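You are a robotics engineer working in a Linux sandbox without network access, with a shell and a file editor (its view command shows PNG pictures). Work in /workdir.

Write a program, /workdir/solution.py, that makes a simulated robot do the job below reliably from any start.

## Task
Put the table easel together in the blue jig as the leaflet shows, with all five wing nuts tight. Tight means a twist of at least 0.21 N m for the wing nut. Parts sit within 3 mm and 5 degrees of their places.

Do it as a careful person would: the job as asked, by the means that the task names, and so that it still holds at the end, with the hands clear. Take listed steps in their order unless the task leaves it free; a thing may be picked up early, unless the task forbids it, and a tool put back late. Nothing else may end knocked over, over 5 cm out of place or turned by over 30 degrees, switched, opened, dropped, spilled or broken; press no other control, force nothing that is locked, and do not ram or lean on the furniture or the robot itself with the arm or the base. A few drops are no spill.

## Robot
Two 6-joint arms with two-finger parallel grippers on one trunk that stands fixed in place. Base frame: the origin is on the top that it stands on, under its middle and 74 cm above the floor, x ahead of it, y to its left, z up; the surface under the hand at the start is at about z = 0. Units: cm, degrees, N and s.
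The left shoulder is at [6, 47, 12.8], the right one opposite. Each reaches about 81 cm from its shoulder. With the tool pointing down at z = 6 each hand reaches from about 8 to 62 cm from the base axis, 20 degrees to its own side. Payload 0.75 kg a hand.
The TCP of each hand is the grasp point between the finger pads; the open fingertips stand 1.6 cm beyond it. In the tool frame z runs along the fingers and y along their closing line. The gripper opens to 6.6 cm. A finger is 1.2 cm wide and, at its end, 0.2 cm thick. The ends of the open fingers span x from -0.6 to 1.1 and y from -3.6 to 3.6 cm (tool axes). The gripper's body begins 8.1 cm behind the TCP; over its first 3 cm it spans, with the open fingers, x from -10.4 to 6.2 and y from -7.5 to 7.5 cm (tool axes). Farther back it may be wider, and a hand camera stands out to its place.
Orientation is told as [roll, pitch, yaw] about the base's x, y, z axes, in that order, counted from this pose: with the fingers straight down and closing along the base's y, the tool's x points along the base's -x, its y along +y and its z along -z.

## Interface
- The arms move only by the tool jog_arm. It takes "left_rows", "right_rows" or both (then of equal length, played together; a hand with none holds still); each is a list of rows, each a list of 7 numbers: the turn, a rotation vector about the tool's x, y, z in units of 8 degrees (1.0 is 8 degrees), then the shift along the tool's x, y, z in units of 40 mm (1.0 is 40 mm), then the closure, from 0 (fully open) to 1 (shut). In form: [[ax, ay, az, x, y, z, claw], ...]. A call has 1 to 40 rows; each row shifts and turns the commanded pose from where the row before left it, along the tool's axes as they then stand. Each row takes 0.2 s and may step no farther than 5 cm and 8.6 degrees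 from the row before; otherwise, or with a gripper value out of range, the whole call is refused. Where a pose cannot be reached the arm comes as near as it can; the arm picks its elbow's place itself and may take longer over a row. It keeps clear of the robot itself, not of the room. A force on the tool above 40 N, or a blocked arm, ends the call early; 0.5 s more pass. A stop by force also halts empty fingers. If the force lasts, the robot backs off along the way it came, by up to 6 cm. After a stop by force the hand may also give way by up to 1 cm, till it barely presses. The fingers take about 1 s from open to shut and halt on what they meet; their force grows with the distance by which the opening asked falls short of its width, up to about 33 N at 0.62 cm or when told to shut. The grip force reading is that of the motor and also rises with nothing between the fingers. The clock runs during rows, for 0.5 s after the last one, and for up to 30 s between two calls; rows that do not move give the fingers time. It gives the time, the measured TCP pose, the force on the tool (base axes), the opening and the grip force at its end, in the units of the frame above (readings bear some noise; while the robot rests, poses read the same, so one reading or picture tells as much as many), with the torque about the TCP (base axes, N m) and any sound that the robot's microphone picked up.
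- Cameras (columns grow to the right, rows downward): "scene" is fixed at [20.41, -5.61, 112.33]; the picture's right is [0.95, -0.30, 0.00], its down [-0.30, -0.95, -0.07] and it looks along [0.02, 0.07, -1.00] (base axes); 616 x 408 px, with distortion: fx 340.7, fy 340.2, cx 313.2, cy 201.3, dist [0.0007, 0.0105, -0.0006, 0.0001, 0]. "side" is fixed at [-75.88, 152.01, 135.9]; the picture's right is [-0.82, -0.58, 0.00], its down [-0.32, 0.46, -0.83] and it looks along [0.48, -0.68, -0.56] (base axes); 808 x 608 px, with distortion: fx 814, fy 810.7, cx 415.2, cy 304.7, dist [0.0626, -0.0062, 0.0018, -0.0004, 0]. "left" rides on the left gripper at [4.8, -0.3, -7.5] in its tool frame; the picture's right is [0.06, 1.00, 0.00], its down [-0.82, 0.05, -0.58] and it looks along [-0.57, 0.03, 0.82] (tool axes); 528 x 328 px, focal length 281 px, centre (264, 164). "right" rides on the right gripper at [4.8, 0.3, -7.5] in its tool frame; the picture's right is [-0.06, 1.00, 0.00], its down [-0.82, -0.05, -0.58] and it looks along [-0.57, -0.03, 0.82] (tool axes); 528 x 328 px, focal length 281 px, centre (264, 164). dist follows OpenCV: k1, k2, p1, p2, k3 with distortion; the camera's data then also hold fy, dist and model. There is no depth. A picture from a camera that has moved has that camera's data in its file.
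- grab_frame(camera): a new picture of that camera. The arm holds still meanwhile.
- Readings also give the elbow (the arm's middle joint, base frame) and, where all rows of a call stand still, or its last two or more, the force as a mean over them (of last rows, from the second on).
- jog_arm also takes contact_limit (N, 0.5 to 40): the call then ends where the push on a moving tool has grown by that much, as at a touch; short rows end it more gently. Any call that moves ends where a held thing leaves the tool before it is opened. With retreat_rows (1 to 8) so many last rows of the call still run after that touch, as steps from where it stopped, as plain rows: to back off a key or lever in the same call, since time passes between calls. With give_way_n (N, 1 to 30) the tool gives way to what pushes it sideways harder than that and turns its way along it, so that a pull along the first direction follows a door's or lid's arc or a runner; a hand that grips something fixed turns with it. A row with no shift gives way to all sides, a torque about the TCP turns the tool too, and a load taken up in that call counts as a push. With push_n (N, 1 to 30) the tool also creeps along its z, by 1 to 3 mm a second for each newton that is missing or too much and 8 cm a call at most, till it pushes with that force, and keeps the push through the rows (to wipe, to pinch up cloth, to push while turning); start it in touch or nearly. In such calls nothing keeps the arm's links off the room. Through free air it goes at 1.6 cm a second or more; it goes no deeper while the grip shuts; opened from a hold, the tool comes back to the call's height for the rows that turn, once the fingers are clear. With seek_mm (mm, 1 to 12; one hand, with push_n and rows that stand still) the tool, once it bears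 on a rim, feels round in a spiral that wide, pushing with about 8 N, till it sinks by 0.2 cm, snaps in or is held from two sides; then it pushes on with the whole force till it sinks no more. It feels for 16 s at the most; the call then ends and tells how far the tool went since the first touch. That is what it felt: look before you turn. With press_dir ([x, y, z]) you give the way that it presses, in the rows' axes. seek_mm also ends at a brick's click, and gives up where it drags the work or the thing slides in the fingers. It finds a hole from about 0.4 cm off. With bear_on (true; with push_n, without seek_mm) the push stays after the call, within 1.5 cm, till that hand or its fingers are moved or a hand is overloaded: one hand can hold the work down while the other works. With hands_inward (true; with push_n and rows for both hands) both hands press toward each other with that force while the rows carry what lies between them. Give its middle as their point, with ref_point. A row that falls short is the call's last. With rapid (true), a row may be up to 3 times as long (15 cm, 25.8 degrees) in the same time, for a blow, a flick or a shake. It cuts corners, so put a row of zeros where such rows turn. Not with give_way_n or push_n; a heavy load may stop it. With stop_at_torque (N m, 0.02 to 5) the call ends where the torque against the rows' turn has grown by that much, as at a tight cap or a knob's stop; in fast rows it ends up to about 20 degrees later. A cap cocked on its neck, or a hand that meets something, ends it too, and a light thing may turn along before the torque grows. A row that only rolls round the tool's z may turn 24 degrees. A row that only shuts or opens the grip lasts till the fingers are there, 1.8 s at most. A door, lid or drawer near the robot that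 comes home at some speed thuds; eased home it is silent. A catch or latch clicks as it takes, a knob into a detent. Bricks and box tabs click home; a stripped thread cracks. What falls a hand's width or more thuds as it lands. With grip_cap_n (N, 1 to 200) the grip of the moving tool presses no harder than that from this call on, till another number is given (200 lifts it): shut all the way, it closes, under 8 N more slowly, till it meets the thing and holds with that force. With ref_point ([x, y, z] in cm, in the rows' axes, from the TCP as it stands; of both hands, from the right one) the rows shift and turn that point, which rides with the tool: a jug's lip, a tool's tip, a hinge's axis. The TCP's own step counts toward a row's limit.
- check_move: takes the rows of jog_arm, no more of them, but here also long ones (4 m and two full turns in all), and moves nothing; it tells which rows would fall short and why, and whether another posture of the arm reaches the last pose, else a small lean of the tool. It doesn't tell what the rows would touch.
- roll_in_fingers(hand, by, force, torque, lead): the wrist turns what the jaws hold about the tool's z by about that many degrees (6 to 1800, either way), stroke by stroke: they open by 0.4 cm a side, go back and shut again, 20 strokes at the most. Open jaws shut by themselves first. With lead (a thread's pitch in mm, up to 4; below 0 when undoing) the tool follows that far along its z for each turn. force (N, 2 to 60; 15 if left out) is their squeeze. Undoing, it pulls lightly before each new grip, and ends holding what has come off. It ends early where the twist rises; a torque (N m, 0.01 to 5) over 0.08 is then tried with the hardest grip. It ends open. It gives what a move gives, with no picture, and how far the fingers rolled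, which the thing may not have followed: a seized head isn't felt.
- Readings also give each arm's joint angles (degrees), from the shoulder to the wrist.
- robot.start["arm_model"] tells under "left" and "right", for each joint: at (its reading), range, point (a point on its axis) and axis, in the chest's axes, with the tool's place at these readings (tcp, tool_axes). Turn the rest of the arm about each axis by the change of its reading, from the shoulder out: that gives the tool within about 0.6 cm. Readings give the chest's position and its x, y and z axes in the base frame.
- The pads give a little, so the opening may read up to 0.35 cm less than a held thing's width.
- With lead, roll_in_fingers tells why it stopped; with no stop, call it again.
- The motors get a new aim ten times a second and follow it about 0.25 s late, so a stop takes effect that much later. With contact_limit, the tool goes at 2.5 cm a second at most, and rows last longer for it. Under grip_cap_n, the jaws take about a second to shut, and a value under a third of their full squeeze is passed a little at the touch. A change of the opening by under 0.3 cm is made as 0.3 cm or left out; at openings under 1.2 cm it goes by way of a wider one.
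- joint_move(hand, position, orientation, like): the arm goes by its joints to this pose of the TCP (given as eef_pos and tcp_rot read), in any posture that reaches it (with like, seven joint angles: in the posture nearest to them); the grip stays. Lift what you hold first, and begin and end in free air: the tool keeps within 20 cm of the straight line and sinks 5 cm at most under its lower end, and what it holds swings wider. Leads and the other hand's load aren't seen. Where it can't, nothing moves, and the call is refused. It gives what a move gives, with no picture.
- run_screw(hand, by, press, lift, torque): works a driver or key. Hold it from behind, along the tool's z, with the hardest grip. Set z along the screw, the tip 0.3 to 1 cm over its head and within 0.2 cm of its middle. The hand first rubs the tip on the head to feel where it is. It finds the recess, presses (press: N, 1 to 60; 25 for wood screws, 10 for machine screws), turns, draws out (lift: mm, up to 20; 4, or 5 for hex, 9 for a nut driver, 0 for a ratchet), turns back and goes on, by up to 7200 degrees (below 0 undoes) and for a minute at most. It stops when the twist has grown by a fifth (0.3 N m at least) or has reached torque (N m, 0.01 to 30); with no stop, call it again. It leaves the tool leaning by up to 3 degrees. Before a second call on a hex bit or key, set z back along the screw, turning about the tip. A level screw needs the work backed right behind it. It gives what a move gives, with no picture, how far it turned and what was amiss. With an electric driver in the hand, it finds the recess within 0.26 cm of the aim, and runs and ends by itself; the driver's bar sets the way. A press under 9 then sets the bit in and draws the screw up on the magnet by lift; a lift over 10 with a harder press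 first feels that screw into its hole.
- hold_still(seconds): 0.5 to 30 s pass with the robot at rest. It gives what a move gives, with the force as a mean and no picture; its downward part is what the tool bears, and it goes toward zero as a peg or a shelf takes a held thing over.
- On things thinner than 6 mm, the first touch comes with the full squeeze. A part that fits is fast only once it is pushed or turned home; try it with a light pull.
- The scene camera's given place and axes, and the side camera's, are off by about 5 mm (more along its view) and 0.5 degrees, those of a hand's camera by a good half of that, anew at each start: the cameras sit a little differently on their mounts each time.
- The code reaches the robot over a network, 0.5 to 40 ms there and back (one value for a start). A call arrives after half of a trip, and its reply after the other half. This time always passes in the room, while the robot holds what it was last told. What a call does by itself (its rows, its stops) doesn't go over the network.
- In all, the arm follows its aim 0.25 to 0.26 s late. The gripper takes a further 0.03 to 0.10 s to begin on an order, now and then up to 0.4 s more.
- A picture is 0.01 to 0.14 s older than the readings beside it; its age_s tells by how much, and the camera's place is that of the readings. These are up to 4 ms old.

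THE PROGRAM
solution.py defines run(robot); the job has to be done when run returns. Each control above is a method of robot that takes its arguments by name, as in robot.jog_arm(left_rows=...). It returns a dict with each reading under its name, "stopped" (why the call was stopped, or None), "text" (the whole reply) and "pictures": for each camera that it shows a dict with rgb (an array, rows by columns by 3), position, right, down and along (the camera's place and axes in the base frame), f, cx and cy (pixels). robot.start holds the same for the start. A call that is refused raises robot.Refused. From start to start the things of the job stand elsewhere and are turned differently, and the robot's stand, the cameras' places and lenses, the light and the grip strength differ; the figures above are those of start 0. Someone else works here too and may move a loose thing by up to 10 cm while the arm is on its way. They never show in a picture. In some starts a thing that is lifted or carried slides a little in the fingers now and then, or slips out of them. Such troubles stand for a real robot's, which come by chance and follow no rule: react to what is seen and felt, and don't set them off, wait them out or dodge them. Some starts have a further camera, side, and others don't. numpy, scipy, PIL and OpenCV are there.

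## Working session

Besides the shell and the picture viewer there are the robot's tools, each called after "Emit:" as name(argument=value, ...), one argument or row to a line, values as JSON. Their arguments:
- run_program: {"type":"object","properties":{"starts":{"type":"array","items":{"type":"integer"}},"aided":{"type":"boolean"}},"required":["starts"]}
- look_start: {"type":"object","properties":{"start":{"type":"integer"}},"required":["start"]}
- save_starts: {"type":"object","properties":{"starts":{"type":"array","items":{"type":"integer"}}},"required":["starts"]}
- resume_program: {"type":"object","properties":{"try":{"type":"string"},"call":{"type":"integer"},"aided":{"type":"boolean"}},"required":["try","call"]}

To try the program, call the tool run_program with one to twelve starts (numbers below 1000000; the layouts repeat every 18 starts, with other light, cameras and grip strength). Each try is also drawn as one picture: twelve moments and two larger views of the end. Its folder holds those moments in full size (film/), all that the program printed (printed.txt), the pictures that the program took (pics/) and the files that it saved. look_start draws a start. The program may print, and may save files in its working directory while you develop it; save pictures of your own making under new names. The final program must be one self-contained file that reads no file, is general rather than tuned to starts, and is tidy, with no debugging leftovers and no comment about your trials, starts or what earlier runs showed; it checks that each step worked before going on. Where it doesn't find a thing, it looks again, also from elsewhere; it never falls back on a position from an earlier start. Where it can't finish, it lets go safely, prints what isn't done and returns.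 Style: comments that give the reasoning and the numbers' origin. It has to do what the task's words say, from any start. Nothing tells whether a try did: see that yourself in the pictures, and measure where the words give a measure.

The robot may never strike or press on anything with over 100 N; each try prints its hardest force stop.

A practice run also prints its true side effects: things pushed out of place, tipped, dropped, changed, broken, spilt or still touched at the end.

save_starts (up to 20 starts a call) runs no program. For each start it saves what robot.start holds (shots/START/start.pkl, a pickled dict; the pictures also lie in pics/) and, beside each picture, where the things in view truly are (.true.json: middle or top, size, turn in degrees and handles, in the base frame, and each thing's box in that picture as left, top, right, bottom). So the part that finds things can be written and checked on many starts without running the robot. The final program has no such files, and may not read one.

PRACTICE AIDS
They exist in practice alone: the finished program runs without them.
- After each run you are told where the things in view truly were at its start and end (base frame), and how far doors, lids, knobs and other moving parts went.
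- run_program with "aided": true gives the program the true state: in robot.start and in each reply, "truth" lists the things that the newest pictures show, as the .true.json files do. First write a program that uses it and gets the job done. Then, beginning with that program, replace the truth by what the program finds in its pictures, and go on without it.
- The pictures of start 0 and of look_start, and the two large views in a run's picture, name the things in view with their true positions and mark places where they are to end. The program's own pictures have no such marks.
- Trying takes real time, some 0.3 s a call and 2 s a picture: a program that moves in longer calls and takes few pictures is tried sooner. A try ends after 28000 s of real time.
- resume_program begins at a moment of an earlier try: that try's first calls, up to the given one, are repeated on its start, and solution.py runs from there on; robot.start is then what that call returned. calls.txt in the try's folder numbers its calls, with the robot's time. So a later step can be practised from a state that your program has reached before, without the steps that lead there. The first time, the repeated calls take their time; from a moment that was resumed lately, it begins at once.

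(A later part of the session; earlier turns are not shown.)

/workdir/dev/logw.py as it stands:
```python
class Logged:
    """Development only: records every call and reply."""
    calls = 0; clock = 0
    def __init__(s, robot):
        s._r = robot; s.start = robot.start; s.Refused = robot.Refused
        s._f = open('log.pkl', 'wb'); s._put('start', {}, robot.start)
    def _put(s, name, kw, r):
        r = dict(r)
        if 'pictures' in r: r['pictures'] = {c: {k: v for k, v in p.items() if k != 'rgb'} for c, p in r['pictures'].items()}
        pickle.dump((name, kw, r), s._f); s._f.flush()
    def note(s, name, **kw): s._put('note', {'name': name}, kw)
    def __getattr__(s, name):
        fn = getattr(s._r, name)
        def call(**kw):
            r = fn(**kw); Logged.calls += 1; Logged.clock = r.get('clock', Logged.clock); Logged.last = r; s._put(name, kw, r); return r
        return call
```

```bash
cd /workdir; cat src/70_job.py; cat dev/d.py dev/e7.py dev/build.py
```

```text
# ------------------------------------------------------------------ the job

# The wrist works a nut between these angles of its joint. With the fingers as a
# fork round the wings, 45 degrees of such a stroke are play, which leaves half a turn.
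STROKE = -60 * DEG, 165 * DEG
FORK, PAST_WINGS = 1.5, 4.4      # openings: just wider than a nut's body, and clear of its wing tips
TIGHT = 0.4                      # N m as read: the 0.21 asked, plus the wrist's friction and as much again as margin
ENTERS = 0.2                     # a nut sinks this far over its stud before the thread takes


class Job(Hands):
    def stud(self, kind, side):
        """The foot of a rail's peg: side is 1 for the left one, 0 for the middle one and -1 for the right one."""
        rail = next(thing for thing in self.built if thing.kind == kind)
        spacing, height = (LEDGE_STUD, LEDGE_HEIGHT) if kind == "ledge" else (HEAD_STUD, RAIL_HEIGHT)
        return app(rail.T, (side * spacing * np.sign(rail.T[:3, 0] @ self.jig.T[:3, 1]), 0, height))

    def inspect(self, arm, seat):
        """Measure the part just let go against the jig, from two sides, and count it as built if it is in its seat."""
        part, long = self.part, self.part.kind in LONG_PARTS
        part.T = self.jig.T @ seat
        self.loose.append(part)
        arm.gape = OPEN
        views = []
        for s in (-1, 1):
            point = app(part.T, part.shape.middle + X * s * 0.6 * part.shape.radius * long)
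            views.append(arm.glance(point, 20, arm.bearing(point) + s * 35 * DEG, 10, row=80) if long else
                         arm.glance(point, 16, arm.bearing(point) + s * 45 * DEG, -12, row=130, floor=12))
        for view in views:
            view.T = inv(self.sight_jig(view)) @ view.T
        part.T = self.jig.T @ seat
        doubt = (0.2, 0.2, 0.3, 1, 2, 1) if long else (0.1, 0.1, 0.3, 2, 2, 15 if part.kind == "nut" else 0.1)
        fit = Fit([(view, part) for view in views], self.world(), doubt, (10, 6, 4, 3, 2, 2))
        ends = np.outer([part.shape.corners[:, 0].min(), part.shape.corners[:, 0].max()], X) * long
        off = norm(app(part.T, ends) - app(self.jig.T @ seat, ends)).max()
        note("placed", part, views[0], fit, off=off, gap=gap(part.T, self.jig.T @ seat), second=dump(views[1]), tr=tr(part.kind, part.middle))
        if fit.score < 0.4 or off > 0.4:
            raise Trouble(f"the {part.kind} is not in its seat")
        self.forget(part)
        if part.kind != "nut":
            part.T = self.jig.T @ seat
        self.built.append(part)
        self.part = self.taken_at = None

    def build(self, kind, goals, depth):
        self.fetch(kind, goals)
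        arm, seat = self.hold.arm, inv(self.jig.T) @ self.hold.goal
        # The fingers may reach below a washer; it then drops the rest of the way down its stud.
        drop = max(0, 0.1 - app(self.hold.G, FINGERTIP)[:, 2].min()) if kind == "washer" else 0
        self.set_down(raised(seat, drop), depth - drop)
        self.let_go(4)
        self.inspect(arm, seat)

    def rail(self, kind):
        x, z = (LEDGE_X, PLATE) if kind == "ledge" else (HEAD_X, RISER)
        self.build(kind, [self.jig.T @ level(x, 0, z, s * 90 * DEG) for s in (1, -1)], 0.9)

    def slat(self, kind, side):
        head, foot, below = self.stud("head rail", side), self.stud("ledge", side), SLAT * (kind == "prop")
        self.build(kind, [raised(level(*head, heading(head - foot)), below)], (STUD if side else LONG_STUD) - below)

    def washer(self):
        point = self.stud("head rail", 0) + Z * (SLAT + LEAF)
        self.build("washer", [level(*point, yaw) for yaw in np.arange(24) * 15 * DEG], LONG_STUD - SLAT - LEAF)

    def twist(self, arm):
        """The torque with which the tool's turning is resisted."""
        return -arm.torque @ arm.T[:3, 2]

    def tighten(self, arm, posture):
        """Go on slowly from where the torque began to rise. Gives whether the nut is tight."""
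        # The stop has dropped the aim's lead, which holds the soft joints up.
        arm.follow([tool_of(arm.side, np.r_[posture[:5], joints_of(arm.side, arm.aim)[5]])])
        for _ in range(8):
            angle = joints_of(arm.side, arm.aim)[5] + 6 * DEG
            if self.twist(arm) > TIGHT or angle > HIGHEST[5] - 2 * DEG:
                break
            arm.play(arm.rolling(angle, 3.1 * DEG) + arm.gripping(arm.gape))
        return self.twist(arm) > TIGHT

    def screw(self, arm, travel):
        """Run the nut that is held on its stud down by travel, and tighten it."""
        nut = self.part
        # The fingertips stay just above where the nut's underside starts, and higher if they sweep aslant.
        tips = app(self.hold.G, (0, 0, TIP))[2]
        place = arm.T[:3, 3] + Z * (0.05 + 0.015 * (180 - tilt(arm.T)) - tips)
        # The first stroke, still gripping and pressing, starts the thread.
        arm.play(arm.rolling(min(STROKE[1], joints_of(arm.side, arm.aim)[5] + 200 * DEG), 12 * DEG))
        arm.follow([arm.nudged(Z * arm.pressed)])
        nut.T = arm.T @ inv(self.hold.G)
        self.hold = None
        arm.grip(FORK)
        # The pitch is 1 mm, so 20 strokes make a centimetre.
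        for stroke in range(round(20 * travel) + 10):
            if stroke:
                step = 0.6 * (place - arm.T[:3, 3])
                arm.play(arm.gripping(PAST_WINGS) + arm.rows([arm.nudged(step)]) + arm.rolling(STROKE[0]) + arm.gripping(FORK))
            posture = joints_of(arm.side, arm.aim)
            stopped = arm.play(arm.rolling(STROKE[1]), stop_at_torque=0.15)
            if stopped or stroke % 5 == 0: note("stroke", k=stroke, st=str(stopped)[:30], p=arm.T[:3, 3] - place, M=self.twist(arm), F=arm.force[2], op=arm.opening, q5=joints_of(arm.side, arm.read)[5] / DEG)
            if (stopped or self.twist(arm) > 0.15) and self.tighten(arm, posture):
                break
        else:
            raise Trouble("the nut does not get tight")
        note("tight", k=stroke, M=self.twist(arm), p=arm.T[:3, 3] - place)
        wings = heading(arm.T[:3, 0]) + 45 * DEG
        arm.grip(PAST_WINGS)
        arm.withdraw(4)
        return wings

    def nut(self, rail, side):
        foot = self.stud(rail, side)
        top, stack = (STUD, SLAT) if side else (LONG_STUD, SLAT + LEAF + WASHER)
        goals = [level(*foot + Z * (top - ENTERS), yaw) for yaw in np.arange(24) * 15 * DEG]
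        self.fetch("nut", goals)
        arm, start = self.hold.arm, inv(self.jig.T) @ self.hold.goal
        self.set_down(start, ENTERS)
        wings = self.screw(arm, top - ENTERS - stack)
        self.inspect(arm, level(*start[:2, 3], foot[2] + stack, wings - heading(self.jig.T[:3, 0])))

    def prepare(self):
        self.calibrate(self.right)
        self.survey(self.right, "rail board", ("ledge", "head rail"))
        self.calibrate(self.left)
        self.survey(self.left, "leg board", ("leg", "mast", "prop"))

    def steps(self):
        """The leaflet's steps in their order."""
        return [("the ledge", self.rail, "ledge"), ("the head rail", self.rail, "head rail"),
                ("the right leg", self.slat, "leg", -1), ("the left leg", self.slat, "leg", 1),
                ("the mast", self.slat, "mast", 0), ("the prop", self.slat, "prop", 0), ("the washer", self.washer),
                ("the ledge's right nut", self.nut, "ledge", -1), ("the head rail's right nut", self.nut, "head rail", -1),
                ("the middle nut", self.nut, "head rail", 0), ("the ledge's left nut", self.nut, "ledge", 1),
                ("the head rail's left nut", self.nut, "head rail", 1)]

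    def attempt(self, name, step, *arguments):
        """Do a step, and after a mishap look again and do it anew. Gives whether it is done."""
        for attempt in range(7):
            try:
                if attempt:
                    self.recover()
                step(*arguments)
                return True
            except Trouble as trouble:
                note("TROUBLE", step=name, why=str(trouble)[:110])
                print(f"{name}: {trouble}")
        return False
import os,time
np.set_printoptions(precision=2,suppress=True,linewidth=220)
_notes=open('notes.txt','w'); _B=[None]; _n=[0]
NAME={'picture ledge':'ledge','head rail':'head rail','easel leg':'leg','easel mast':'mast','hinged prop':'prop','thick washer':'washer','wing nut':'nut','rail board':'rail board','leg board':'leg board','easel jig':'jig'}
def _fmt(k,v):
    if isinstance(v,np.ndarray) and v.shape==(6,): v=np.r_[v[:3],v[3:]/DEG]
    if isinstance(v,np.ndarray): return k+'='+','.join(f'{x:.2f}' for x in v.ravel())
    return f'{k}={v:.2f}' if isinstance(v,float) else f'{k}={v}'
def dump(view,part=None):
    _n[0]+=1; W=_B[0].world(part)+([part] if part else [])
    pickle.dump((cv2.imencode('.png',view.rgb)[1],view.opening,view.T,view.tool,view.f,view.centre,[(t.kind,t.T,t is part) for t in W],view.cast),open(f'v{_n[0]:03d}.pkl','wb')); return f'#{_n[0]}'
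def note(what,part=None,view=None,fit=None,**kw):
    s=f'[{Logged.calls}|{Logged.clock:.0f}s] {what} '+(part.kind+' ' if part else '')
    if fit is not None: s+=f'{fit.score:.2f}/{fit.count} '
    if view is not None: s+=dump(view,part)+' '
    _notes.write(s+' '.join(_fmt(k,v) for k,v in kw.items())+'\n'); _notes.flush()
def true_things(truth,jigT):
    j=[t for t in truth if t['name']=='easel jig'][0]; C=jigT@inv(level(*j['centre'][:2],0,(j['yaw']+90)*DEG)); out=[]
    for t in truth:
        k=NAME.get(t['name'])
        if not k or k=='jig': continue
        yaw=(t['yaw']+(0 if k in('ledge','head rail','nut','washer') else 90))*DEG; R=turn(Z*yaw)
        if k=='nut' or t['tilt']>60: R=R@turn(X*t['tilt']*DEG)
        m=SHAPES[k].middle.copy()
        if k=='prop': m=np.array([-1.02,0,.4])
        if k=='rail board': m[2]=.95
        out.append(Thing(k,C@pose(np.array(t['centre'])-R@m,R)))
    return out
def layout_truth(n):
    import json,glob
    T={}
    for f in glob.glob(f'/workdir/shots/{n}/pics/000_*.true.json'):
        for t in json.load(open(f))['things']: T[t['name'],tuple(t['centre'])]=t
    if n==7:
        for t in pickle.load(open('/workdir/dev/truth7.pkl','rb')): T[t['name'],tuple(t['centre'])]=t
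    if not any(k[0]=='easel jig' for k in T): T[0]=dict(name='easel jig',yaw=-90,tilt=0,centre=(35.5,-6.6,2) if n in(2,3,7,16) else (35.5,-1.6,2) if n in(4,13,15,17) else (25.5,-6.6,2) if n in(9,10,14) else (30.5,-1.6,2))
    return list(T.values())
def seed(b,robot):
    th=true_things(layout_truth(int(os.getcwd().split('start')[-1].split('_')[0])%18),b.jig.T)
    b.boards=[t for t in th if 'board' in t.kind]; b.loose=[t for t in th if 'board' not in t.kind]
def checkpoint(b,name):
    st={k:v for k,v in b.__dict__.items() if k not in('arms','left','right','busy','room','part','hold')}
    st['_arms']={a.side:{k:v for k,v in a.__dict__.items() if k not in('robot','room')} for a in b.arms}; st['_busy']=[a.side for a in b.busy]; st['_room']=b.room.jig
    def enc(v):
        if isinstance(v,Thing): return ('Thing',id(v),v.kind,v.T)
        if isinstance(v,list): return [enc(x) for x in v]
        if isinstance(v,dict): return {k:enc(x) for k,x in v.items()}
        return v
    st['_n']=_n[0]
    pickle.dump(enc(st),open(f'ck_{name}.pkl','wb')); note('CHECKPOINT '+name)
def restore(b,path):
    seen={}
    def dec(v):
        if isinstance(v,tuple) and len(v)==4 and isinstance(v[0],str) and v[0]=='Thing': return seen.setdefault(v[1],Thing(v[2],v[3]))
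        if isinstance(v,list): return [dec(x) for x in v]
        if isinstance(v,dict): return {k:dec(x) for k,x in v.items()}
        return v
    st=dec(pickle.load(open(path,'rb')))
    for a in b.arms: a.__dict__.update(st['_arms'][a.side])
    b.busy={a for a in b.arms if a.side in st['_busy']}; b.room.jig=st['_room']
    b.__dict__.update({k:v for k,v in st.items() if k[0]!='_'})
def run(robot):
    import traceback
    if not {'left','right'}<=set(robot.start.get('pictures',{})): robot.start['pictures']=pickle.load(open('/workdir/shots/0/start.pkl','rb'))['pictures']
    robot=Logged(robot); b=_B[0]=Job(robot); t0=time.time()
    try: main(b,robot)
    except Exception: _notes.write(traceback.format_exc(limit=-3))
    note('end',real=time.time()-t0)
def tr(name,near,r=3):
    for t in Logged.last.get('truth') or []:
        if name in(t['name'],NAME.get(t['name'])) and norm(np.array(t['centre'][:2])-near[:2])<r: return f"{t['centre']}y{t['yaw']}t{t['tilt']}".replace(' ','')
def nominal(b):
    for t in b.built:
        if t.kind in('ledge','head rail'):
            x,z=(LEDGE_X,PLATE) if t.kind=='ledge' else (HEAD_X,RISER); t.T=level(x,0,z,90*DEG)
    J=level(*b.jig.T[:2,3],0,heading(b.jig.T[:3,0])); old=b.jig.T; b.jig.T=J
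    for t in b.built:
        if t.kind in('ledge','head rail'): t.T=J@t.T
    for t in b.built:
        if t.kind in('leg','mast','prop'): t.T=b.slat_seat(int(np.sign(round(app(inv(J),t.T[:3,3])[1]/4))),SLAT*(t.kind=='prop'))
def truth_now(b,kind):
    n=int(os.getcwd().split('start')[-1].split('_')[0])%18
    j=[t for t in layout_truth(n) if t['name']=='easel jig']
    return [t for t in true_things(j+[t for t in Logged.last.get('truth') or [] if t['name']!='easel jig'],b.jig.T) if t.kind==kind]
def why_route(a,route,points):
    aims=np.array(a.course(route,3)); q=joints_of(a.side,aims); sw=app(a.as_true(aims),points); o=~a.room.open_at(sw)
    return f"q{np.flatnonzero(((q<LOWEST)|(q>HIGHEST)).any(0))} wall{sw[o][:1].round()} head{a.room.relief.headroom(sw,1).min():.1f}"
def main(b,robot):
    b.prepare(); checkpoint(b,'0')
    rest(b,0)
def rest(b,first):
    for k,(name,step,*args) in enumerate(b.steps()):
        if k<first: continue
        if not b.attempt(name,step,*args):
            note('GAVE UP',step=name); b.free_hands()
            if k<7: break
        else: checkpoint(b,str(k+1))
    b.use(None)
import sys,glob
parts=sorted(glob.glob('/workdir/src/*.py'))
src=''.join(open(f).read() for f in parts)
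open('/workdir/dev/core.py','w').write(src)
if len(sys.argv)>1 and sys.argv[1]!='core':
    if sys.argv[1]!='final':
        src+='\n'+open('/workdir/dev/logw.py').read().replace('class Logged','import pickle\nclass Logged')
        for x in sys.argv[1:]: src+='\n'+open(f'/workdir/dev/{x}.py').read()
    open('/workdir/solution.py','w').write(src)
    compile(src,'solution.py','exec')
```

```bash
cd /workdir; cat src/20_shapes.py src/30_sight.py
```

```text
# ------------------------------------------------------------------ shapes
# Every thing is a set of convex solids, each of one material. Sizes were
# measured by fitting these models to hand-camera pictures from many sides.

TABLE, WOOD, BLUE, GREY, BLACK, BRASS, STEEL, HOLE = range(8)
COLOURS = [(105, 115, 92), (205, 160, 105), (75, 100, 130), (95, 85, 85),
           (40, 38, 38), (150, 105, 30), (140, 140, 140), (45, 30, 20)]


class Solid:
    """A convex solid: its faces as planes, and points along its edges.

    An edge point is a row of place, tangent, the two faces' normals, and a
    flag for the shallow edges of round things, which show only in outline."""

    def __init__(self, corners, material, step=0.35):
        corners = np.array(corners, float)
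        hull = ConvexHull(corners)
        self.material = material
        self.corners = corners[hull.vertices]
        self.middle = self.corners.mean(0)
        self.radius = norm(self.corners - self.middle).max()
        self.planes = hull.equations[np.unique(np.round(hull.equations, 4) + 0.0, axis=0, return_index=True)[1]]
        edges = []
        for face, (ends, neighbours) in enumerate(zip(hull.simplices, hull.neighbors)):
            for k, other in enumerate(neighbours):
                n1, n2 = hull.equations[face, :3], hull.equations[other, :3]
                if other > face and n1 @ n2 < 0.9999:
                    a, b = corners[ends[k - 1]], corners[ends[k - 2]]
                    n = max(1, round(norm(b - a) / step))
                    edges += [[*(a + (b - a) * (i + 0.5) / n), *unit(b - a), *n1, *n2, n1 @ n2 > 0.9]
                              for i in range(n)]
        self.edges = np.array(edges, float)

    def depth_along(self, eye, rays):
        """Where each ray from the eye enters the solid; infinite for those that miss."""
        slope = rays @ self.planes[:, :3].T
        t = -(self.planes[:, :3] @ eye + self.planes[:, 3]) / np.where(slope == 0, 1e-9, slope)
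        enter, leave = np.where(slope < 0, t, 0).max(1), np.where(slope >= 0, t, np.inf).min(1)
        return np.where(leave - enter > 0.03, enter, np.inf)

    def distance(self, points):
        """How far outside the solid the points lie (a little short of it off edges); negative inside."""
        return (points @ self.planes[:, :3].T + self.planes[:, 3]).max(-1)


class Shape:
    """Solids, and round holes given as (x, z of the mouth, radius, +1 or -1 as it faces up or down)."""

    def __init__(self, solids, holes=()):
        self.solids = solids
        a = np.arange(12) * 30 * DEG
        c, s, o = np.cos(a), np.sin(a), np.zeros(12)
        rims = [np.stack([x + r * c, r * s, z + o, -s, c, o, o, o, up + o, o, o, up + o, o], 1)
                for x, z, r, up in holes]
        self.edges = np.vstack([solid.edges for solid in solids] + rims)
        self.owner = np.concatenate([np.full(len(solid.edges), k) for k, solid in enumerate(solids)]
                                    + [np.full(12, -1)] * len(rims))
        self.material = np.array([solid.material for solid in solids] + [HOLE])[self.owner]
        self.corners = np.vstack([solid.corners for solid in solids])
        self.middle = (self.corners.min(0) + self.corners.max(0)) / 2
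        self.radius = norm(self.corners - self.middle).max()


def box(xs, ys, zs):
    return [(x, y, z) for x in xs for y in ys for z in zs]


def disc(x, z, r, n=16):
    return [(x + r * np.cos(a), r * np.sin(a), z) for a in np.arange(n) * 2 * np.pi / n]


def peg(x, foot, length, r, material=STEEL):
    top = foot + length
    return Solid(disc(x, foot, r) + disc(x, top - 0.1, r) + disc(x, top, r - 0.1), material)


def through(x, thickness, r):
    return [(x, thickness, r, 1), (x, 0, r, -1)]


# The jig's x runs from the ledge's seat to the head rail's; the origin is
# under the middle of its plate.
PLATE, RISER = 1.6, 3.8              # heights of the two seats
LEDGE_X, HEAD_X = -9.0, 9.0
LEDGE_HEIGHT, RAIL_HEIGHT = 3.4, 1.2
LEDGE_STUD, HEAD_STUD = 9.2, 6.0     # the outer studs' distance from the middle
STUD, LONG_STUD, DOWEL = 1.9, 2.5, 1.0
SLAT, LEAF = 1.1, 0.15               # thickness of legs and mast, and of the prop's brass leaf
BOARD, STAND = 1.1, (9, -6, 1.9)      # the boards' thickness; the top of the washer's stand on the rail board
OPEN = 6.6


def jig_shape():
    def guide(xs, ys, z):
        xs, ys = sorted(xs), sorted(ys)
        return Solid(box(xs, ys, (z, z + 0.7))
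                     + box((xs[0] + 0.2, xs[1] - 0.2), (ys[0] + 0.2, ys[1] - 0.2), (z + 0.9,)), WOOD)

    solids = [Solid(box((-15, 15), (-13.5, 13.5), (0.15, PLATE)), BLUE, 0.6),
              Solid(box((HEAD_X - 2.4, HEAD_X + 2.4), (-9.5, 9.5), (PLATE, RISER)), WOOD)]
    for x, z, half_width, half_length in ((HEAD_X, RISER, 1.14, 8.1), (LEDGE_X, PLATE, 1.04, 11.08)):
        for s in (1, -1):
            cheek = s * (half_length - 3.55), s * (half_length - 0.55)
            solids += [guide((x + t * half_width, x + t * (half_width + 1.12)), cheek, z) for t in (1, -1)]
            solids.append(guide((x - 1.2, x + 1.2), (s * half_length, s * (half_length + 1.12)), z))
    return Shape(solids)


NUT_BODY, WING_TIP = 0.68, (1.6, 1.22)      # the body's height and radius; a wing's outermost point
WASHER, WASHER_RADIUS = 0.3, 0.9


def nut_shape():
    wing = [(0.43, 0.79), (0.72, 0.15), (1.45, 0.7), WING_TIP, (1.48, 1.75), (0.93, 1.76)]
    solids = [Solid(disc(0, 0, NUT_BODY, 20) + disc(0, NUT_BODY, NUT_BODY, 20), BRASS, 0.2)]
    solids += [Solid([(s * x, y, z) for x, z in wing for y in (-0.12, 0.12)], BRASS, 0.2) for s in (1, -1)]
    return Shape(solids, through(0, NUT_BODY, 0.23))


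# One finger in the tool frame, its y counted from the pad: a tapering blade and a round knuckle.
TIP, TIP_X = 1.67, 0.33              # a fingertip's edge lies this far along the tool's z; its middle, along x
FINGERTIP = box((TIP_X - 0.48, TIP_X + 0.48), (0.01, 0.25), (TIP,))
MID_BLADE = box((-1.95, 1.79), (0.51, 2.44), (-3.27,))
BLADE = FINGERTIP + box((2.04,), (0.6, 3.0), (-4.5,)) + box((-2.95, 1.0), (0.78, 3.6), (-6,))
KNUCKLE = [(x, y, z) for y in (0.65, 2.6) for x, z in
           ((1.9, -3.9), (2.4, -4.3), (2.6, -4.8), (2.6, -5.4), (2.3, -5.8), (1.5, -6.6), (1.0, -4.3), (0, -7))]


def lower_blade():
    """Points all over the lowest 5 cm of a finger, for checking what it would touch."""
    tip, root = np.array(FINGERTIP), np.array(MID_BLADE)
    rings = np.concatenate([tip + share * (root - tip) for share in (0, 0.1, 0.2, 0.35, 0.5, 0.75, 1)])
    rings = rings.reshape(-1, 2, 2, 3)
    return np.vstack([rings[:, 0] + share * (rings[:, 1] - rings[:, 0]) for share in np.linspace(0, 1, 5)]).reshape(-1, 3)


LOWER_BLADE = lower_blade()


def both_fingers(points, opening):
    points = np.array(points) + Y * opening / 2
    return np.vstack([points, points * (1, -1, 1)])


def finger_shape(opening):
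    return Shape([Solid(corners, BLACK, 5) for piece in (BLADE, KNUCKLE) for corners in np.split(both_fingers(piece, opening), 2)])


def blade_outline():
    """The straight part of the open fingers' outline, which shows where the camera sits on the hand."""
    solids = [Solid(corners, BLACK, 0.15) for corners in np.split(both_fingers(FINGERTIP + MID_BLADE, OPEN), 2)]
    for solid in solids:
        solid.edges = solid.edges[solid.edges[:, 2] > -2.2]
        solid.edges[:, 12] = 1
    return Shape(solids)


# Rails run along their own x, studs up. Slats have their origin under the
# hole that goes on the head rail, and reach along -x to the ledge.
LEG_HOLE, MAST_HOLE = -18.28, -18.0
SHAPES = {
    "jig": jig_shape(),
    "head rail": Shape([Solid(box((-8, 8), (-1.1, 1.1), (0, RAIL_HEIGHT)), WOOD), peg(0, RAIL_HEIGHT, LONG_STUD, 0.25)]
                       + [peg(x, RAIL_HEIGHT, STUD, 0.25) for x in (-HEAD_STUD, HEAD_STUD)]),
    "ledge": Shape([Solid(box((-11, 11), (-1, 1), (0, LEDGE_HEIGHT)), WOOD), peg(0, LEDGE_HEIGHT, DOWEL, 0.28, WOOD)]
                   + [peg(x, LEDGE_HEIGHT, STUD, 0.25) for x in (-LEDGE_STUD, LEDGE_STUD)]),
    "leg": Shape([Solid(box((-22.92, 2.2), (-1, 1), (0, SLAT)), WOOD), Solid(box((-23.88, -22.92), (-1, 1), (0, SLAT)), BLACK)],
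                 through(0, SLAT, 0.31) + through(LEG_HOLE, SLAT, 0.31)),
    "mast": Shape([Solid(box((-19.3, 5.3), (-1.1, 1.1), (0, SLAT)), WOOD),
                   Solid(box((5.3, 5.9), (-1.1, 1.1), (0, SLAT)) + box((6.9,), (-0.12, 0.12), (0.2, 1)), BRASS)],
                  through(0, SLAT, 0.31) + through(MAST_HOLE, SLAT, 0.31)),
    "prop": Shape([Solid(box((-22.2, -3.2), (-0.9, 0.9), (0, 0.9)), WOOD),
                   Solid(box((-23.15, -22.2), (-0.9, 0.9), (0, 0.9)), BLACK),
                   Solid(box((-3.1, 1), (-1, 1), (0, LEAF)), BRASS)], through(0, LEAF, 0.31)),
    "washer": Shape([Solid(disc(0, 0, WASHER_RADIUS, 24) + disc(0, WASHER, WASHER_RADIUS, 24), STEEL, 0.2)],
                    through(0, WASHER, 0.3)),
    "nut": nut_shape(),
    "lump": Shape([Solid(disc(0, 0, 1.5) + disc(0, 1.6, 1.5), BRASS)]),      # what may be a nut, seen from afar
    "rail board": Shape([Solid(box((-14, 14), (-11.5, 11.5), (0, BOARD)), GREY, 0.6)]
                        + [Solid(box((7.5, 10.5), (y - 0.15, y + 0.15), (BOARD, STAND[2])), WOOD) for y in (-6.45, -5.55)]),
    "leg board": Shape([Solid(box((-15.5, 15.5), (-11.5, 11.5), (0, BOARD)), GREY, 0.6)]),
}


class Thing:
    def __init__(self, kind, T, shape=None):
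        self.kind, self.T, self.shape = kind, T, shape or SHAPES[kind]

    @property
    def middle(self):
        return app(self.T, self.shape.middle)

    @property
    def corners(self):
        return app(self.T, self.shape.corners)

    def distance(self, points):
        own = app(inv(self.T), points)
        return np.min([solid.distance(own) for solid in self.shape.solids], 0)


class Relief:
    """The height of whatever lies on each spot of the table."""
    LOW, CELL, CELLS = np.array([-15, -75]), 0.2, np.array([500, 750])

    def __init__(self, things):
        self.maps = {0: np.zeros(self.CELLS, np.float32)}
        solids = [app(thing.T, solid.corners) for thing in things for solid in thing.shape.solids]
        for corners in sorted(solids, key=lambda corners: corners[:, 2].max()):
            cells = (corners[:, :2] - self.LOW)[:, ::-1] / self.CELL * 8
            cv2.fillConvexPoly(self.maps[0], cv2.convexHull(cells.astype(np.int32)), corners[:, 2].max(), shift=3)

    def under(self, points, reach=0):
        """The greatest height within reach of each point; with a negative reach, the least."""
        if reach not in self.maps:
            around = cv2.getStructuringElement(cv2.MORPH_ELLIPSE, (2 * round(abs(reach) / self.CELL) + 1,) * 2)
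            self.maps[reach] = (cv2.dilate if reach > 0 else cv2.erode)(self.maps[0], around)
        cells = np.clip(np.round((points[..., :2] - self.LOW) / self.CELL), 0, self.CELLS - 1).astype(int)
        return self.maps[reach][cells[..., 0], cells[..., 1]]

    def headroom(self, points, reach=0):
        """How far the points could sink before one of them touches."""
        return (points[..., 2] - self.under(points, reach)).min(-1)

# ------------------------------------------------------------------ measuring in pictures

def tones(rgb):
    """Log brightness and two log colour ratios: their steps at an edge change little with light or colour cast."""
    r, g, b = np.moveaxis(np.log(np.asarray(rgb, np.float32) + 12), -1, 0)
    return np.stack([(r + g + b) * 0.117, (r - b) * 0.7, (g - (r + b) / 2) * 1.4], -1)


def ramp(value, low, high):
    return np.clip((value - low) / (high - low), 0, 1)


TONES = tones(COLOURS)


class View:
    """A hand-camera picture, with the camera's pose T and the mask of what the fingers leave open."""

    def __init__(self, picture, opening):
        self.rgb, self.opening = picture["rgb"], opening
        self.f, self.centre = picture["f"], np.array([picture["cx"], picture["cy"]]) - 0.5
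        self.size = np.array(self.rgb.shape[1::-1])
        self.smooth = cv2.GaussianBlur(self.rgb.astype(np.float32), (0, 0), 0.7)
        self.tones = tones(self.smooth)
        u, _, v = np.linalg.svd(np.stack([picture["right"], picture["down"], picture["along"]], 1))
        self.T = self.read = pose(picture["position"], u @ v)
        self.open = np.ones(self.rgb.shape[:2], bool)
        self.cast = 0.0

    def place(self, tool, mount, margin=4):
        self.tool, self.T = tool, tool @ mount
        fingers = self.cover(Thing("fingers", tool, finger_shape(self.opening)))
        self.open = cv2.dilate(fingers, np.ones((2 * margin + 1,) * 2)) == 0

    def warmth(self):
        """How surely each pixel shows wood or brass: redder than the camera's grey (cast), or a glint."""
        return np.maximum(ramp(self.tones[..., 1] - self.cast, 0.05, 0.11), ramp(self.tones[..., 0], 1.86, 1.92))

    def pixel(self, points):
        own = app(inv(self.T), points)
        return own[..., :2] / np.maximum(own[..., 2:], 0.1) * self.f + self.centre

    def point(self, pixel, z):
        """Where a pixel's ray meets height z."""
        ray = self.T[:3, :3] @ np.r_[(pixel - self.centre) / self.f, 1]
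        return self.T[:3, 3] + ray * (z - self.T[2, 3]) / ray[2]

    def shows(self, pixels):
        u, v = np.moveaxis(np.clip(pixels, 0, self.size - 1).astype(int), -1, 0)
        return ((pixels > 3) & (pixels < self.size - 4)).all(-1) & self.open[v, u]

    def cover(self, thing, materials=None):
        """The thing's silhouette as a mask."""
        mask = np.zeros(self.open.shape, np.uint8)
        for solid in thing.shape.solids:
            if materials is None or solid.material in materials:
                outline = np.clip(self.pixel(app(thing.T, solid.corners)), -3000, 3000) * 8
                cv2.fillConvexPoly(mask, cv2.convexHull(outline.astype(np.int32)), 1, shift=3)
        return mask

    def look_up(self, layer, pixels):
        pixels = pixels.astype(np.float32)
        return cv2.remap(layer, pixels[..., 0], pixels[..., 1], cv2.INTER_LINEAR, borderMode=cv2.BORDER_REPLICATE)


class Outline:
    """The edge points of a thing that a view should show, and the step of tone expected across each."""

    def __init__(self, view, thing, world, every=1):
        self.view, self.thing = view, thing
        shape, eye = thing.shape, view.T[:3, 3]
        edges = shape.edges
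        toward = app(inv(thing.T), eye) - edges[:, :3]
        first, second = (toward * edges[:, 6:9]).sum(1) > 0, (toward * edges[:, 9:12]).sum(1) > 0
        rim = first != second
        chosen = np.flatnonzero(np.where(edges[:, 12] > 0, rim, first | second))[::every]
        chosen = chosen[view.shows(view.pixel(app(thing.T, edges[chosen, :3])))]

        # Cast a ray through each point: it tells what hides the point, or else what lies behind it.
        points = app(thing.T, edges[chosen, :3])
        rays = unit(points - eye)
        nearest, behind = np.full(len(chosen), np.inf), np.full(len(chosen), TABLE)
        for other in [thing] + [t for t in world if t is not thing]:
            own_eye, own_rays = app(inv(other.T), eye), rays @ other.T[:3, :3]
            to = other.shape.middle - own_eye
            if not (to @ to - (own_rays @ to) ** 2 < other.shape.radius ** 2).any():
                continue
            for k, solid in enumerate(other.shape.solids):
                to = solid.middle - own_eye
                near = to @ to - (own_rays @ to) ** 2 < solid.radius ** 2
                near = np.flatnonzero(near & (shape.owner[chosen] != k) if other is thing else near)
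                if len(near):
                    depth = solid.depth_along(own_eye, own_rays[near])
                    behind[near[depth < nearest[near]]] = solid.material
                    nearest[near] = np.minimum(depth, nearest[near])

        edges, own, hole = edges[chosen], shape.material[chosen], shape.material[chosen] == HOLE
        outward = np.where(hole[:, None], np.cross(edges[:, 3:6], Z), edges[:, 6:9] + edges[:, 9:12])
        at = view.pixel(points)
        along = view.pixel(app(thing.T, edges[:, :3] + 0.01 * edges[:, 3:6])) - at
        across = unit(along[:, ::-1] * (1, -1))
        out = view.pixel(app(thing.T, edges[:, :3] + 0.01 * outward)) - at
        across *= np.where((out * across).sum(1) < 0, -1, 1)[:, None]
        keep = (nearest > norm(points - eye) - 0.12) & (norm(along) > 0.02)
        step = np.where((rim[chosen] | hole)[:, None], TONES[behind] - TONES[own], 0)
        self.index, self.points, self.across = chosen[keep], edges[keep, :3], across[keep]
        self.step, self.plain = unit(step[keep]), norm(step[keep]) < 1e-3
        # Metal may glint or look dull, so it may be brighter or darker than its ground.
        self.mirror = ((own == STEEL) & (behind != WOOD))[keep]
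        self.mark = abs(edges[keep, 3]) < 0.95      # ends, holes and studs tell long parts apart

    def measure(self, radius):
        """Search across each edge. Gives the misses in pixels, their weights, and their change per cm of shift."""
        view, across = self.view, self.across
        points = app(self.thing.T, self.points)
        offsets = np.arange(-radius - 1.5, radius + 1.51, 0.5)
        line = view.pixel(points)[:, None] + across[:, None] * offsets[:, None]
        profile = sum(view.look_up(view.smooth, line + k * across[:, None, ::-1] * (1, -1)) for k in (-1, 0, 1)) / 3
        rise, slope = (values[:, 2:] - values[:, :-2] for values in (profile, tones(profile)))
        # Between two faces of one material either may be the brighter.
        strength = np.where(self.plain[:, None], abs(slope[..., 0]), (slope * self.step[:, None]).sum(2))
        strength[self.mirror] = norm(slope[self.mirror])
        before, middle, after, offsets = strength[:, :-2], strength[:, 1:-1], strength[:, 2:], offsets[2:-2]
        peaks = np.where((middle > before) & (middle >= after), middle * np.exp(-(offsets / radius) ** 2), 0)
        each, best = np.arange(len(points)), peaks.argmax(1)
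        # Grain alone gives steps of about 0.008; clear edges give 0.04 and more.
        weight = ramp(middle[each, best], 0.008, 0.038) * (peaks[each, best] > 0) * np.where(self.plain, 0.5 * (radius <= 4), 1)
        # Logarithms draw a blurred edge toward its dark side, so its place is taken from the plain values.
        steep = (rise * rise[each, best + 1][:, None]).sum(2)
        best = np.where(abs(offsets - offsets[best, None]) < 1.1, steep[:, 1:-1], -np.inf).argmax(1)
        a, b, c = (steep[each, best + k] for k in range(3))
        miss = offsets[best] + np.clip((c - a) / np.maximum(2 * b - a - c, 1e-9), -1, 1) / 4
        own = app(inv(view.T), points)
        gradient = np.c_[across, -(across * own[:, :2]).sum(1) / own[:, 2]] / own[:, 2:] * view.f
        return miss, weight, gradient @ view.T[:3, :3].T, points


class Fit:
    """Moves things as one rigid group until their edges lie on those in the pictures.

    pairs lists (view, thing); doubt gives the prior's deviations, three in cm
    and three in degrees, about the first thing's middle and along the given
    axes; radii are the search widths in pixels, round by round. Afterwards
    score is the share of the outline that was found in place, marks the same for
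    its telling parts, count the number of its points, and information the
    inverse covariance of the group's pose."""

    def __init__(self, pairs, world, doubt, radii=(6, 4, 3, 2, 2), axes=np.eye(3), every=1):
        things = list({id(thing): thing for _, thing in pairs}.values())
        frame = np.kron(np.eye(2), axes)
        prior = frame @ np.diag(1 / (np.array(doubt) * [1, 1, 1, DEG, DEG, DEG]) ** 2) @ frame.T
        gone, first = np.zeros(6), 0
        self.score, self.marks, self.count, self.information = 0.0, 0.0, 0, prior
        for k, radius in enumerate(radii):
            if k % 2 == 0:
                self.outlines = [Outline(view, thing, world, every) for view, thing in pairs]
                self.outlines = [outline for outline in self.outlines if len(outline.points)]
            if not self.outlines:
                return
            miss, weight, gradient, points = map(np.concatenate, zip(*(o.measure(radius) for o in self.outlines)))
            clear = ~np.concatenate([o.plain for o in self.outlines])
            first = first or clear.sum()
            pivot = things[0].middle
            J = np.hstack([gradient, np.cross(points - pivot, gradient)])
            step = np.zeros(6)
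            for _ in range(5):
                # Neighbouring points share their errors, so each counts for a third.
                robust = weight / (1 + ((miss - J @ step) * 4 / radius) ** 2) / 3
                self.information = prior + (J.T * robust) @ J
                step = np.linalg.solve(self.information, (J.T * robust) @ miss - prior @ gone)
            gone += step
            for thing in things:
                thing.T = moved(thing.T, step, pivot)
        marks = clear & np.concatenate([o.mark for o in self.outlines])
        found = (weight > 0.25) & (abs(miss - J @ step) < 1)
        # A thing must not gain by sinking into another and hiding what does not fit.
        self.count = max(1, clear.sum(), 0.75 * first)
        self.score, self.marks = found[clear].sum() / self.count, found[marks].sum() / max(1, marks.sum())
```

```bash
cd /workdir; cat src/35_find.py
```

```text
# ------------------------------------------------------------------ finding things

class Plan:
    """A top view of part of the table: a grid whose rows go along x and whose columns go along y."""

    def __init__(self, low, high, cell, room=None):
        self.low, self.high, self.cell = low, high, cell
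        self.grid = np.stack(np.meshgrid(*(np.arange(a, b, cell, float) for a, b in zip(low, high)), indexing="ij"), -1)
        self.table = room.on_table(self.at(0)) if room else True

    def covers(self, point):
        return bool((point[:2] > self.low).all() and (point[:2] < self.high).all())

    def at(self, z):
        return np.dstack([self.grid, np.broadcast_to(z, self.grid.shape[:2])])

    def gather(self, view, layer, z):
        """A picture's layer laid out at height z (a number or a map); NaN where the picture does not show it."""
        pixels = view.pixel(self.at(z))
        values = view.look_up(layer, pixels)
        values[~(view.shows(pixels) & self.table)] = np.nan
        return values

    def blend(self, views, layers, z):
        """The mean of the views' layers at height z; NaN where none shows it."""
        maps = np.array([self.gather(view, layer, z) for view, layer in zip(views, layers)])
        count = np.isfinite(maps).sum(0)
        return np.where(count > 0, np.nansum(maps, 0) / np.maximum(count, 1), np.nan)

    def oblongs(self, evidence, length, width, rim, yaws, count):
        """The best places (score, x, y, yaw) for an oblong that has evidence (0 to 1) inside and none in its rim."""
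        signed = np.nan_to_num(2 * evidence - 1).astype(np.float32)
        reach = int((np.hypot(length, width) / 2 + 1.5 * rim) / self.cell)
        dx, dy = np.mgrid[-reach:reach + 1, -reach:reach + 1] * self.cell
        scores = []
        for yaw in yaws:
            along, across = abs(dx * np.cos(yaw) + dy * np.sin(yaw)), abs(dy * np.cos(yaw) - dx * np.sin(yaw))
            out = np.maximum(along - length / 2, across - width / 2)
            inner, outer = (out < 0) & (out > -rim), (out > 0) & (out < rim)
            kernel = (inner / inner.sum() - outer / outer.sum()) / 2
            scores.append(cv2.filter2D(signed, -1, kernel.astype(np.float32), borderType=cv2.BORDER_CONSTANT))
        best, which = np.max(scores, 0), np.argmax(scores, 0)
        places = []
        for _ in range(count):
            cell = np.unravel_index(best.argmax(), best.shape)
            yaw = yaws[which[cell]]
            places.append((best[cell], *self.grid[cell], yaw))
            along, across = np.moveaxis(abs((self.grid - self.grid[cell]) @ turn(Z * yaw)[:2, :2]), -1, 0)
            best[(along < length / 2) & (across < width * 0.75)] = -1
        return places


def find_jig(view):
    """The jig, as the blue plate with the wooden riser, in a view that may still be some degrees off."""
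    plan = Plan((0, -35), (62, 28), 0.4)
    blue = plan.gather(view, ramp(-view.tones[..., 1], -0.03, 0.08), PLATE)
    (_, x, y, yaw), = plan.oblongs(blue, 30, 27, 2.5, np.arange(-44, 45, 2) * DEG, 1)
    return Thing("jig", level(x, y, 0, yaw))


def unexplained(view, world):
    """The view's warmth, blanked (NaN) where known wood or brass accounts for it."""
    known = np.max([view.cover(thing, (WOOD, BRASS)) for thing in world], 0)
    return np.where(cv2.dilate(known, np.ones((5, 5))) > 0, np.nan, view.warmth()).astype(np.float32)


def find_board(kind, plan, views, world):
    """A grey board, as an oblong that is less green than the table; None if there is none."""
    greys = [ramp(np.percentile(view.tones[view.open, 2], 85) - view.tones[..., 2], 0.05, 0.1) for view in views]
    size = np.ptp(SHAPES[kind].corners, axis=0)
    evidence = np.where(Relief(world).under(plan.grid) > 0, np.nan, plan.blend(views, greys, BOARD))
    (share, x, y, yaw), = plan.oblongs(evidence, *size[:2], 2, np.arange(-44, 45, 2) * DEG, 1)
    board = Thing(kind, level(x, y, 0, yaw))
    fit = Fit([(view, board) for view in views], world, (1, 1, 0.05, 0.1, 0.1, 3), (12, 8, 6, 4, 3, 2))
    note("board", board, None, fit, share=share, p=board.middle, yaw=heading(board.T[:3, 0]) / DEG)
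    return board if fit.score > 0.2 else None


# The stretch along x over which a long part shows wood or brass.
WARM_SPAN = {"ledge": (-11, 11), "head rail": (-8, 8), "leg": (-23, 2.1), "mast": (-19.4, 6.4), "prop": (-22.2, 1)}


def ground_along(place, length, relief):
    """Points along an oblong's axis, counted from its middle, and the heights of what lies under them."""
    along = np.linspace(-1, 1, 21) * length / 2
    return along, relief.under(app(place, np.outer(along, X)), 0.6)


def find_oblongs(kinds, plan, views, world):
    """Warm oblongs as long as parts of these kinds, best first: (share of the evidence, level pose of the middle)."""
    layers, relief = [unexplained(view, world) for view in views], Relief(world)
    places = []
    # Parts lie on the table or a board; one that has been dropped may lie across the jig.
    for z in (2, 4.5, 7):
        evidence = plan.blend(views, layers, z)
        for length, tall in {(round(np.ptp(WARM_SPAN[kind])), kind == "ledge") for kind in kinds}:
            for share, x, y, yaw in plan.oblongs(evidence, length, 2.3, 1, np.arange(0, 180, 2) * DEG, 3):
                place = level(x, y, z, yaw)
                if z < ground_along(place, length, relief)[1].max() + 2.6 + tall:
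                    places.append((share, place))
    return sorted(places, key=lambda place: -place[0])


def long_guesses(kind, place, relief):
    """The ways in which a long part may lie on an oblong: either way round, or a rail on its side; level or aslant."""
    low, high = WARM_SPAN[kind]
    along, ground = ground_along(place, high - low, relief)
    # It comes to rest at the slope that lets its middle sink lowest; two slopes are tried where they differ little.
    slopes = np.arange(-20, 21) * DEG
    middles = (ground - np.outer(slopes, along)).max(1)
    resting = slopes[middles < middles.min() + 0.1]
    for slope in {resting[abs(resting).argmin()], resting[abs(resting).argmax()]}:
        base = raised(place, (ground - slope * along).max() - place[2, 3]) @ pose(R=turn(Y * -slope))
        for swing, roll in ((0, 0), (0, 90), (180, 90)) if low == -high else ((0, 0), (180, 0)):
            R = turn(Z * swing * DEG) @ turn(X * roll * DEG)
            body = SHAPES[kind].solids[0]
            middle = R @ ((low + high) / 2, 0, body.middle[2])
            yield Thing(kind, base @ pose((-middle[0], -middle[1], -(body.corners @ R.T)[:, 2].min()), R))


def rate_long(part, views, world, slack=1):
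    """Fit a rail or slat, and rate from 0 to 1 how well both its sides and its telling marks were found.

    What it rests on fixes its height and tilt better than pictures do; slack widens the doubt about these."""
    fit = Fit([(view, part) for view in views], world, (1, 0.7, 0.06 * slack, 0.5 * slack, 0.25 * slack, 3),
              (16, 12, 8, 6, 4, 3, 2, 2), turn(Z * heading(part.T[:3, 0])))
    return (fit.score + min(fit.marks, 1.5 * fit.score)) / 2


def find_lumps(plan, views, world):
    """Small warm patches that no known thing explains, plainest first: wing nuts, for all one can tell from afar."""
    floor = Relief(world).under(plan.grid)
    evidence = plan.blend(views, [unexplained(view, world) for view in views], floor + 0.5)
    smooth = cv2.GaussianBlur(np.nan_to_num(evidence).astype(np.float32), (0, 0), 0.7 / plan.cell)
    surround = cv2.GaussianBlur(smooth, (0, 0), 2 / plan.cell)
    # A nut by itself stands out by 0.45 to 0.6, and warms its surroundings by less than 0.27.
    peak = np.where(surround < 0.27, smooth - surround, 0)
    lumps = []
    while peak.max() > 0.22:
        cell = np.unravel_index(peak.argmax(), peak.shape)
        lumps.append(Thing("lump", level(*plan.grid[cell], floor[cell])))
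        peak[norm(plan.grid - plan.grid[cell]) < 2.3] = 0
    return lumps


def nut_turns(tilts, spins, step):
    """Turns of a wing nut: its axis at these tilts, toward every step round; and these spins about that axis."""
    return np.array([turn(Z * yaw) @ turn(X * tilt * DEG) @ turn(Z * spin * DEG) for tilt in tilts for spin in spins
                     for yaw in np.linspace(0, 2 * np.pi, 1 + round(360 / step * np.sin(tilt * DEG)), endpoint=False)])


# On level ground a nut stands upright, or lies on its wings and rim with its axis at 115 degrees.
RESTING_TURNS = np.vstack([nut_turns([0], range(0, 180, 10), 10), nut_turns([115], [0], 10)])
ALL_TURNS = nut_turns(range(15, 181, 15), range(0, 180, 15), 15)


class Window:
    """A view's warmth round a point, resampled square to the line of sight: +1 for warm, -1 for not, 0 for unknown."""
    CELL, HALF, PLAY = 0.08, 24, 18

    def __init__(self, view, point, world):
        ray = unit(point - view.T[:3, 3])
        across = unit(np.cross(view.T[:3, 1], ray))
        self.axes = np.array([across, np.cross(ray, across)])
        span = np.arange(-self.HALF - self.PLAY, self.HALF + self.PLAY + 1) * self.CELL
        pixels = view.pixel(point + np.dstack(np.meshgrid(span, span)) @ self.axes)
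        self.signed = np.nan_to_num(2 * view.look_up(unexplained(view, world), pixels) - 1) * view.shows(pixels)

    def match(self, shape, R):
        """The area (cm2) by which the shape's silhouette is more warm than not at its best shift, and that shift."""
        mask = np.zeros((2 * self.HALF + 1,) * 2, np.float32)
        for solid in shape.solids:
            outline = ((solid.corners - shape.middle) @ (self.axes @ R).T / self.CELL + self.HALF) * 8
            cv2.fillConvexPoly(mask, cv2.convexHull(outline.astype(np.int32)), 1, shift=3)
        _, best, _, at = cv2.minMaxLoc(cv2.matchTemplate(self.signed, mask, cv2.TM_CCORR))
        return best * self.CELL ** 2, (np.array(at) - self.PLAY) * self.CELL


def same_turn(A, B):
    """Whether two turns of a nut differ by under 25 degrees, its two wings being alike."""
    M = A.T @ B
    return abs(M[0, 0] + M[1, 1]) + M[2, 2] > 1 + 2 * np.cos(25 * DEG)


def find_nut(point, views, world):
    """The wing nut near a point, or None: the turns whose silhouettes match best in close views, refined on the edges."""
    shape, relief = SHAPES["nut"], Relief(world)
    windows = [Window(view, point, world) for view in views]
    axes = np.vstack([window.axes for window in windows])
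    rated = []
    for turns, slack in ((RESTING_TURNS, 0.5), (ALL_TURNS, 10)):
        tried = []
        for R in sorted(turns, key=lambda R: -sum(window.match(shape, R)[0] for window in windows))[:50]:
            if len(tried) == 3 or any(same_turn(R, other) for other in tried):
                continue
            tried.append(R)
            shifts = np.concatenate([window.match(shape, R)[1] for window in windows])
            shift = np.linalg.solve(axes.T @ axes + 0.003 * np.eye(3), axes.T @ shifts)
            nut = Thing("nut", pose(point + shift - R @ shape.middle, R))
            # The views disagree by a millimetre or two; each is moved to agree with the rest.
            agreeing = [copy(view) for view in views]
            for view, window, rest in zip(agreeing, windows, (axes @ shift - shifts).reshape(-1, 2)):
                view.T = moved(view.T, rest @ window.axes)
            fit = Fit([(view, nut) for view in agreeing], world, (0.2, 0.2, 0.2, slack, slack, 10), (6, 4, 3, 3, 2, 2))
            area = np.mean([window.match(shape, nut.T[:3, :3])[0] for window in windows])
            # It must rest on something; edges beneath it are known to about 4 mm.
            lift = np.clip(0, -relief.headroom(nut.corners, -0.4), -relief.headroom(nut.corners, 0.4))
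            nut.T = raised(nut.T, lift)
            # A silhouette covers 2 to 4 cm2. Of two poses that fit alike, the resting one is the likelier.
            rated.append((fit.score + area / 2 + 0.08 * (slack < 1), fit.score, norm(axes @ shift - shifts), nut))
    rating, score, disagreement, nut = max(rated, key=lambda entry: entry[0])
    note("nut?", nut, views[0], rating=rating, score=score, rest=disagreement, p=nut.middle, tilt=tilt(nut.T), roll=np.arcsin(nut.T[2, 0]) / DEG, tr=tr("wing nut", nut.middle))
    return nut if rating > 1 and score > 0.3 and disagreement < 0.6 else None


def find_rings(view, point, reach, count):
    """The pixels where the view best shows a washer's two rims, within reach of a point at the same height."""
    plan = Plan(point[:2] - reach - 1, point[:2] + reach + 1, 0.08)
    top = plan.gather(view, view.tones, point[2])
    slope_x, slope_y = np.nan_to_num(np.gradient(top, axis=(0, 1)))
    rims = np.zeros((2,) + top.shape[:2])
    for angle in np.arange(12) * 15 * DEG:
        c, s = np.cos(angle), np.sin(angle)
        # A rim has steps across it and none along it; a strong step counts no more than a clear one.
        across, along = (np.minimum(norm(slope), 0.012) for slope in (c * slope_x + s * slope_y, c * slope_y - s * slope_x))
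        for rim, radius in zip(rims, (WASHER_RADIUS, 0.3)):
            for sign in (1, -1):
                rim += np.roll(across - along, np.round(np.array([c, s]) * sign * radius / plan.cell).astype(int), (0, 1))
    score = cv2.GaussianBlur(rims[0] + np.minimum(*rims), (0, 0), 0.7)
    pixels = []
    for _ in range(count):
        cell = np.unravel_index(score.argmax(), score.shape)
        pixels.append(view.pixel(np.r_[plan.grid[cell], point[2]]))
        score[norm(plan.grid - plan.grid[cell]) < 1.5] = -1
    return pixels


def find_washer(view, point, reach, world):
    """The washer within reach of a point, lying on whatever is under it: (how well it fits, the thing)."""
    relief, rated = Relief(world), []
    for pixel in find_rings(view, point + Z * WASHER, reach, 4):
        place = point
        for _ in range(3):
            place = view.point(pixel, relief.under(place, 0.6) + WASHER) - Z * WASHER
        washer = Thing("washer", pose(place))
        fit = Fit([(view, washer)], world, (0.15, 0.15, 0.05, 1, 1, 0.1), (5, 4, 3, 2, 2))
        rated.append((fit.score * (fit.count > 20), washer))
    return max(rated, key=lambda entry: entry[0])
```

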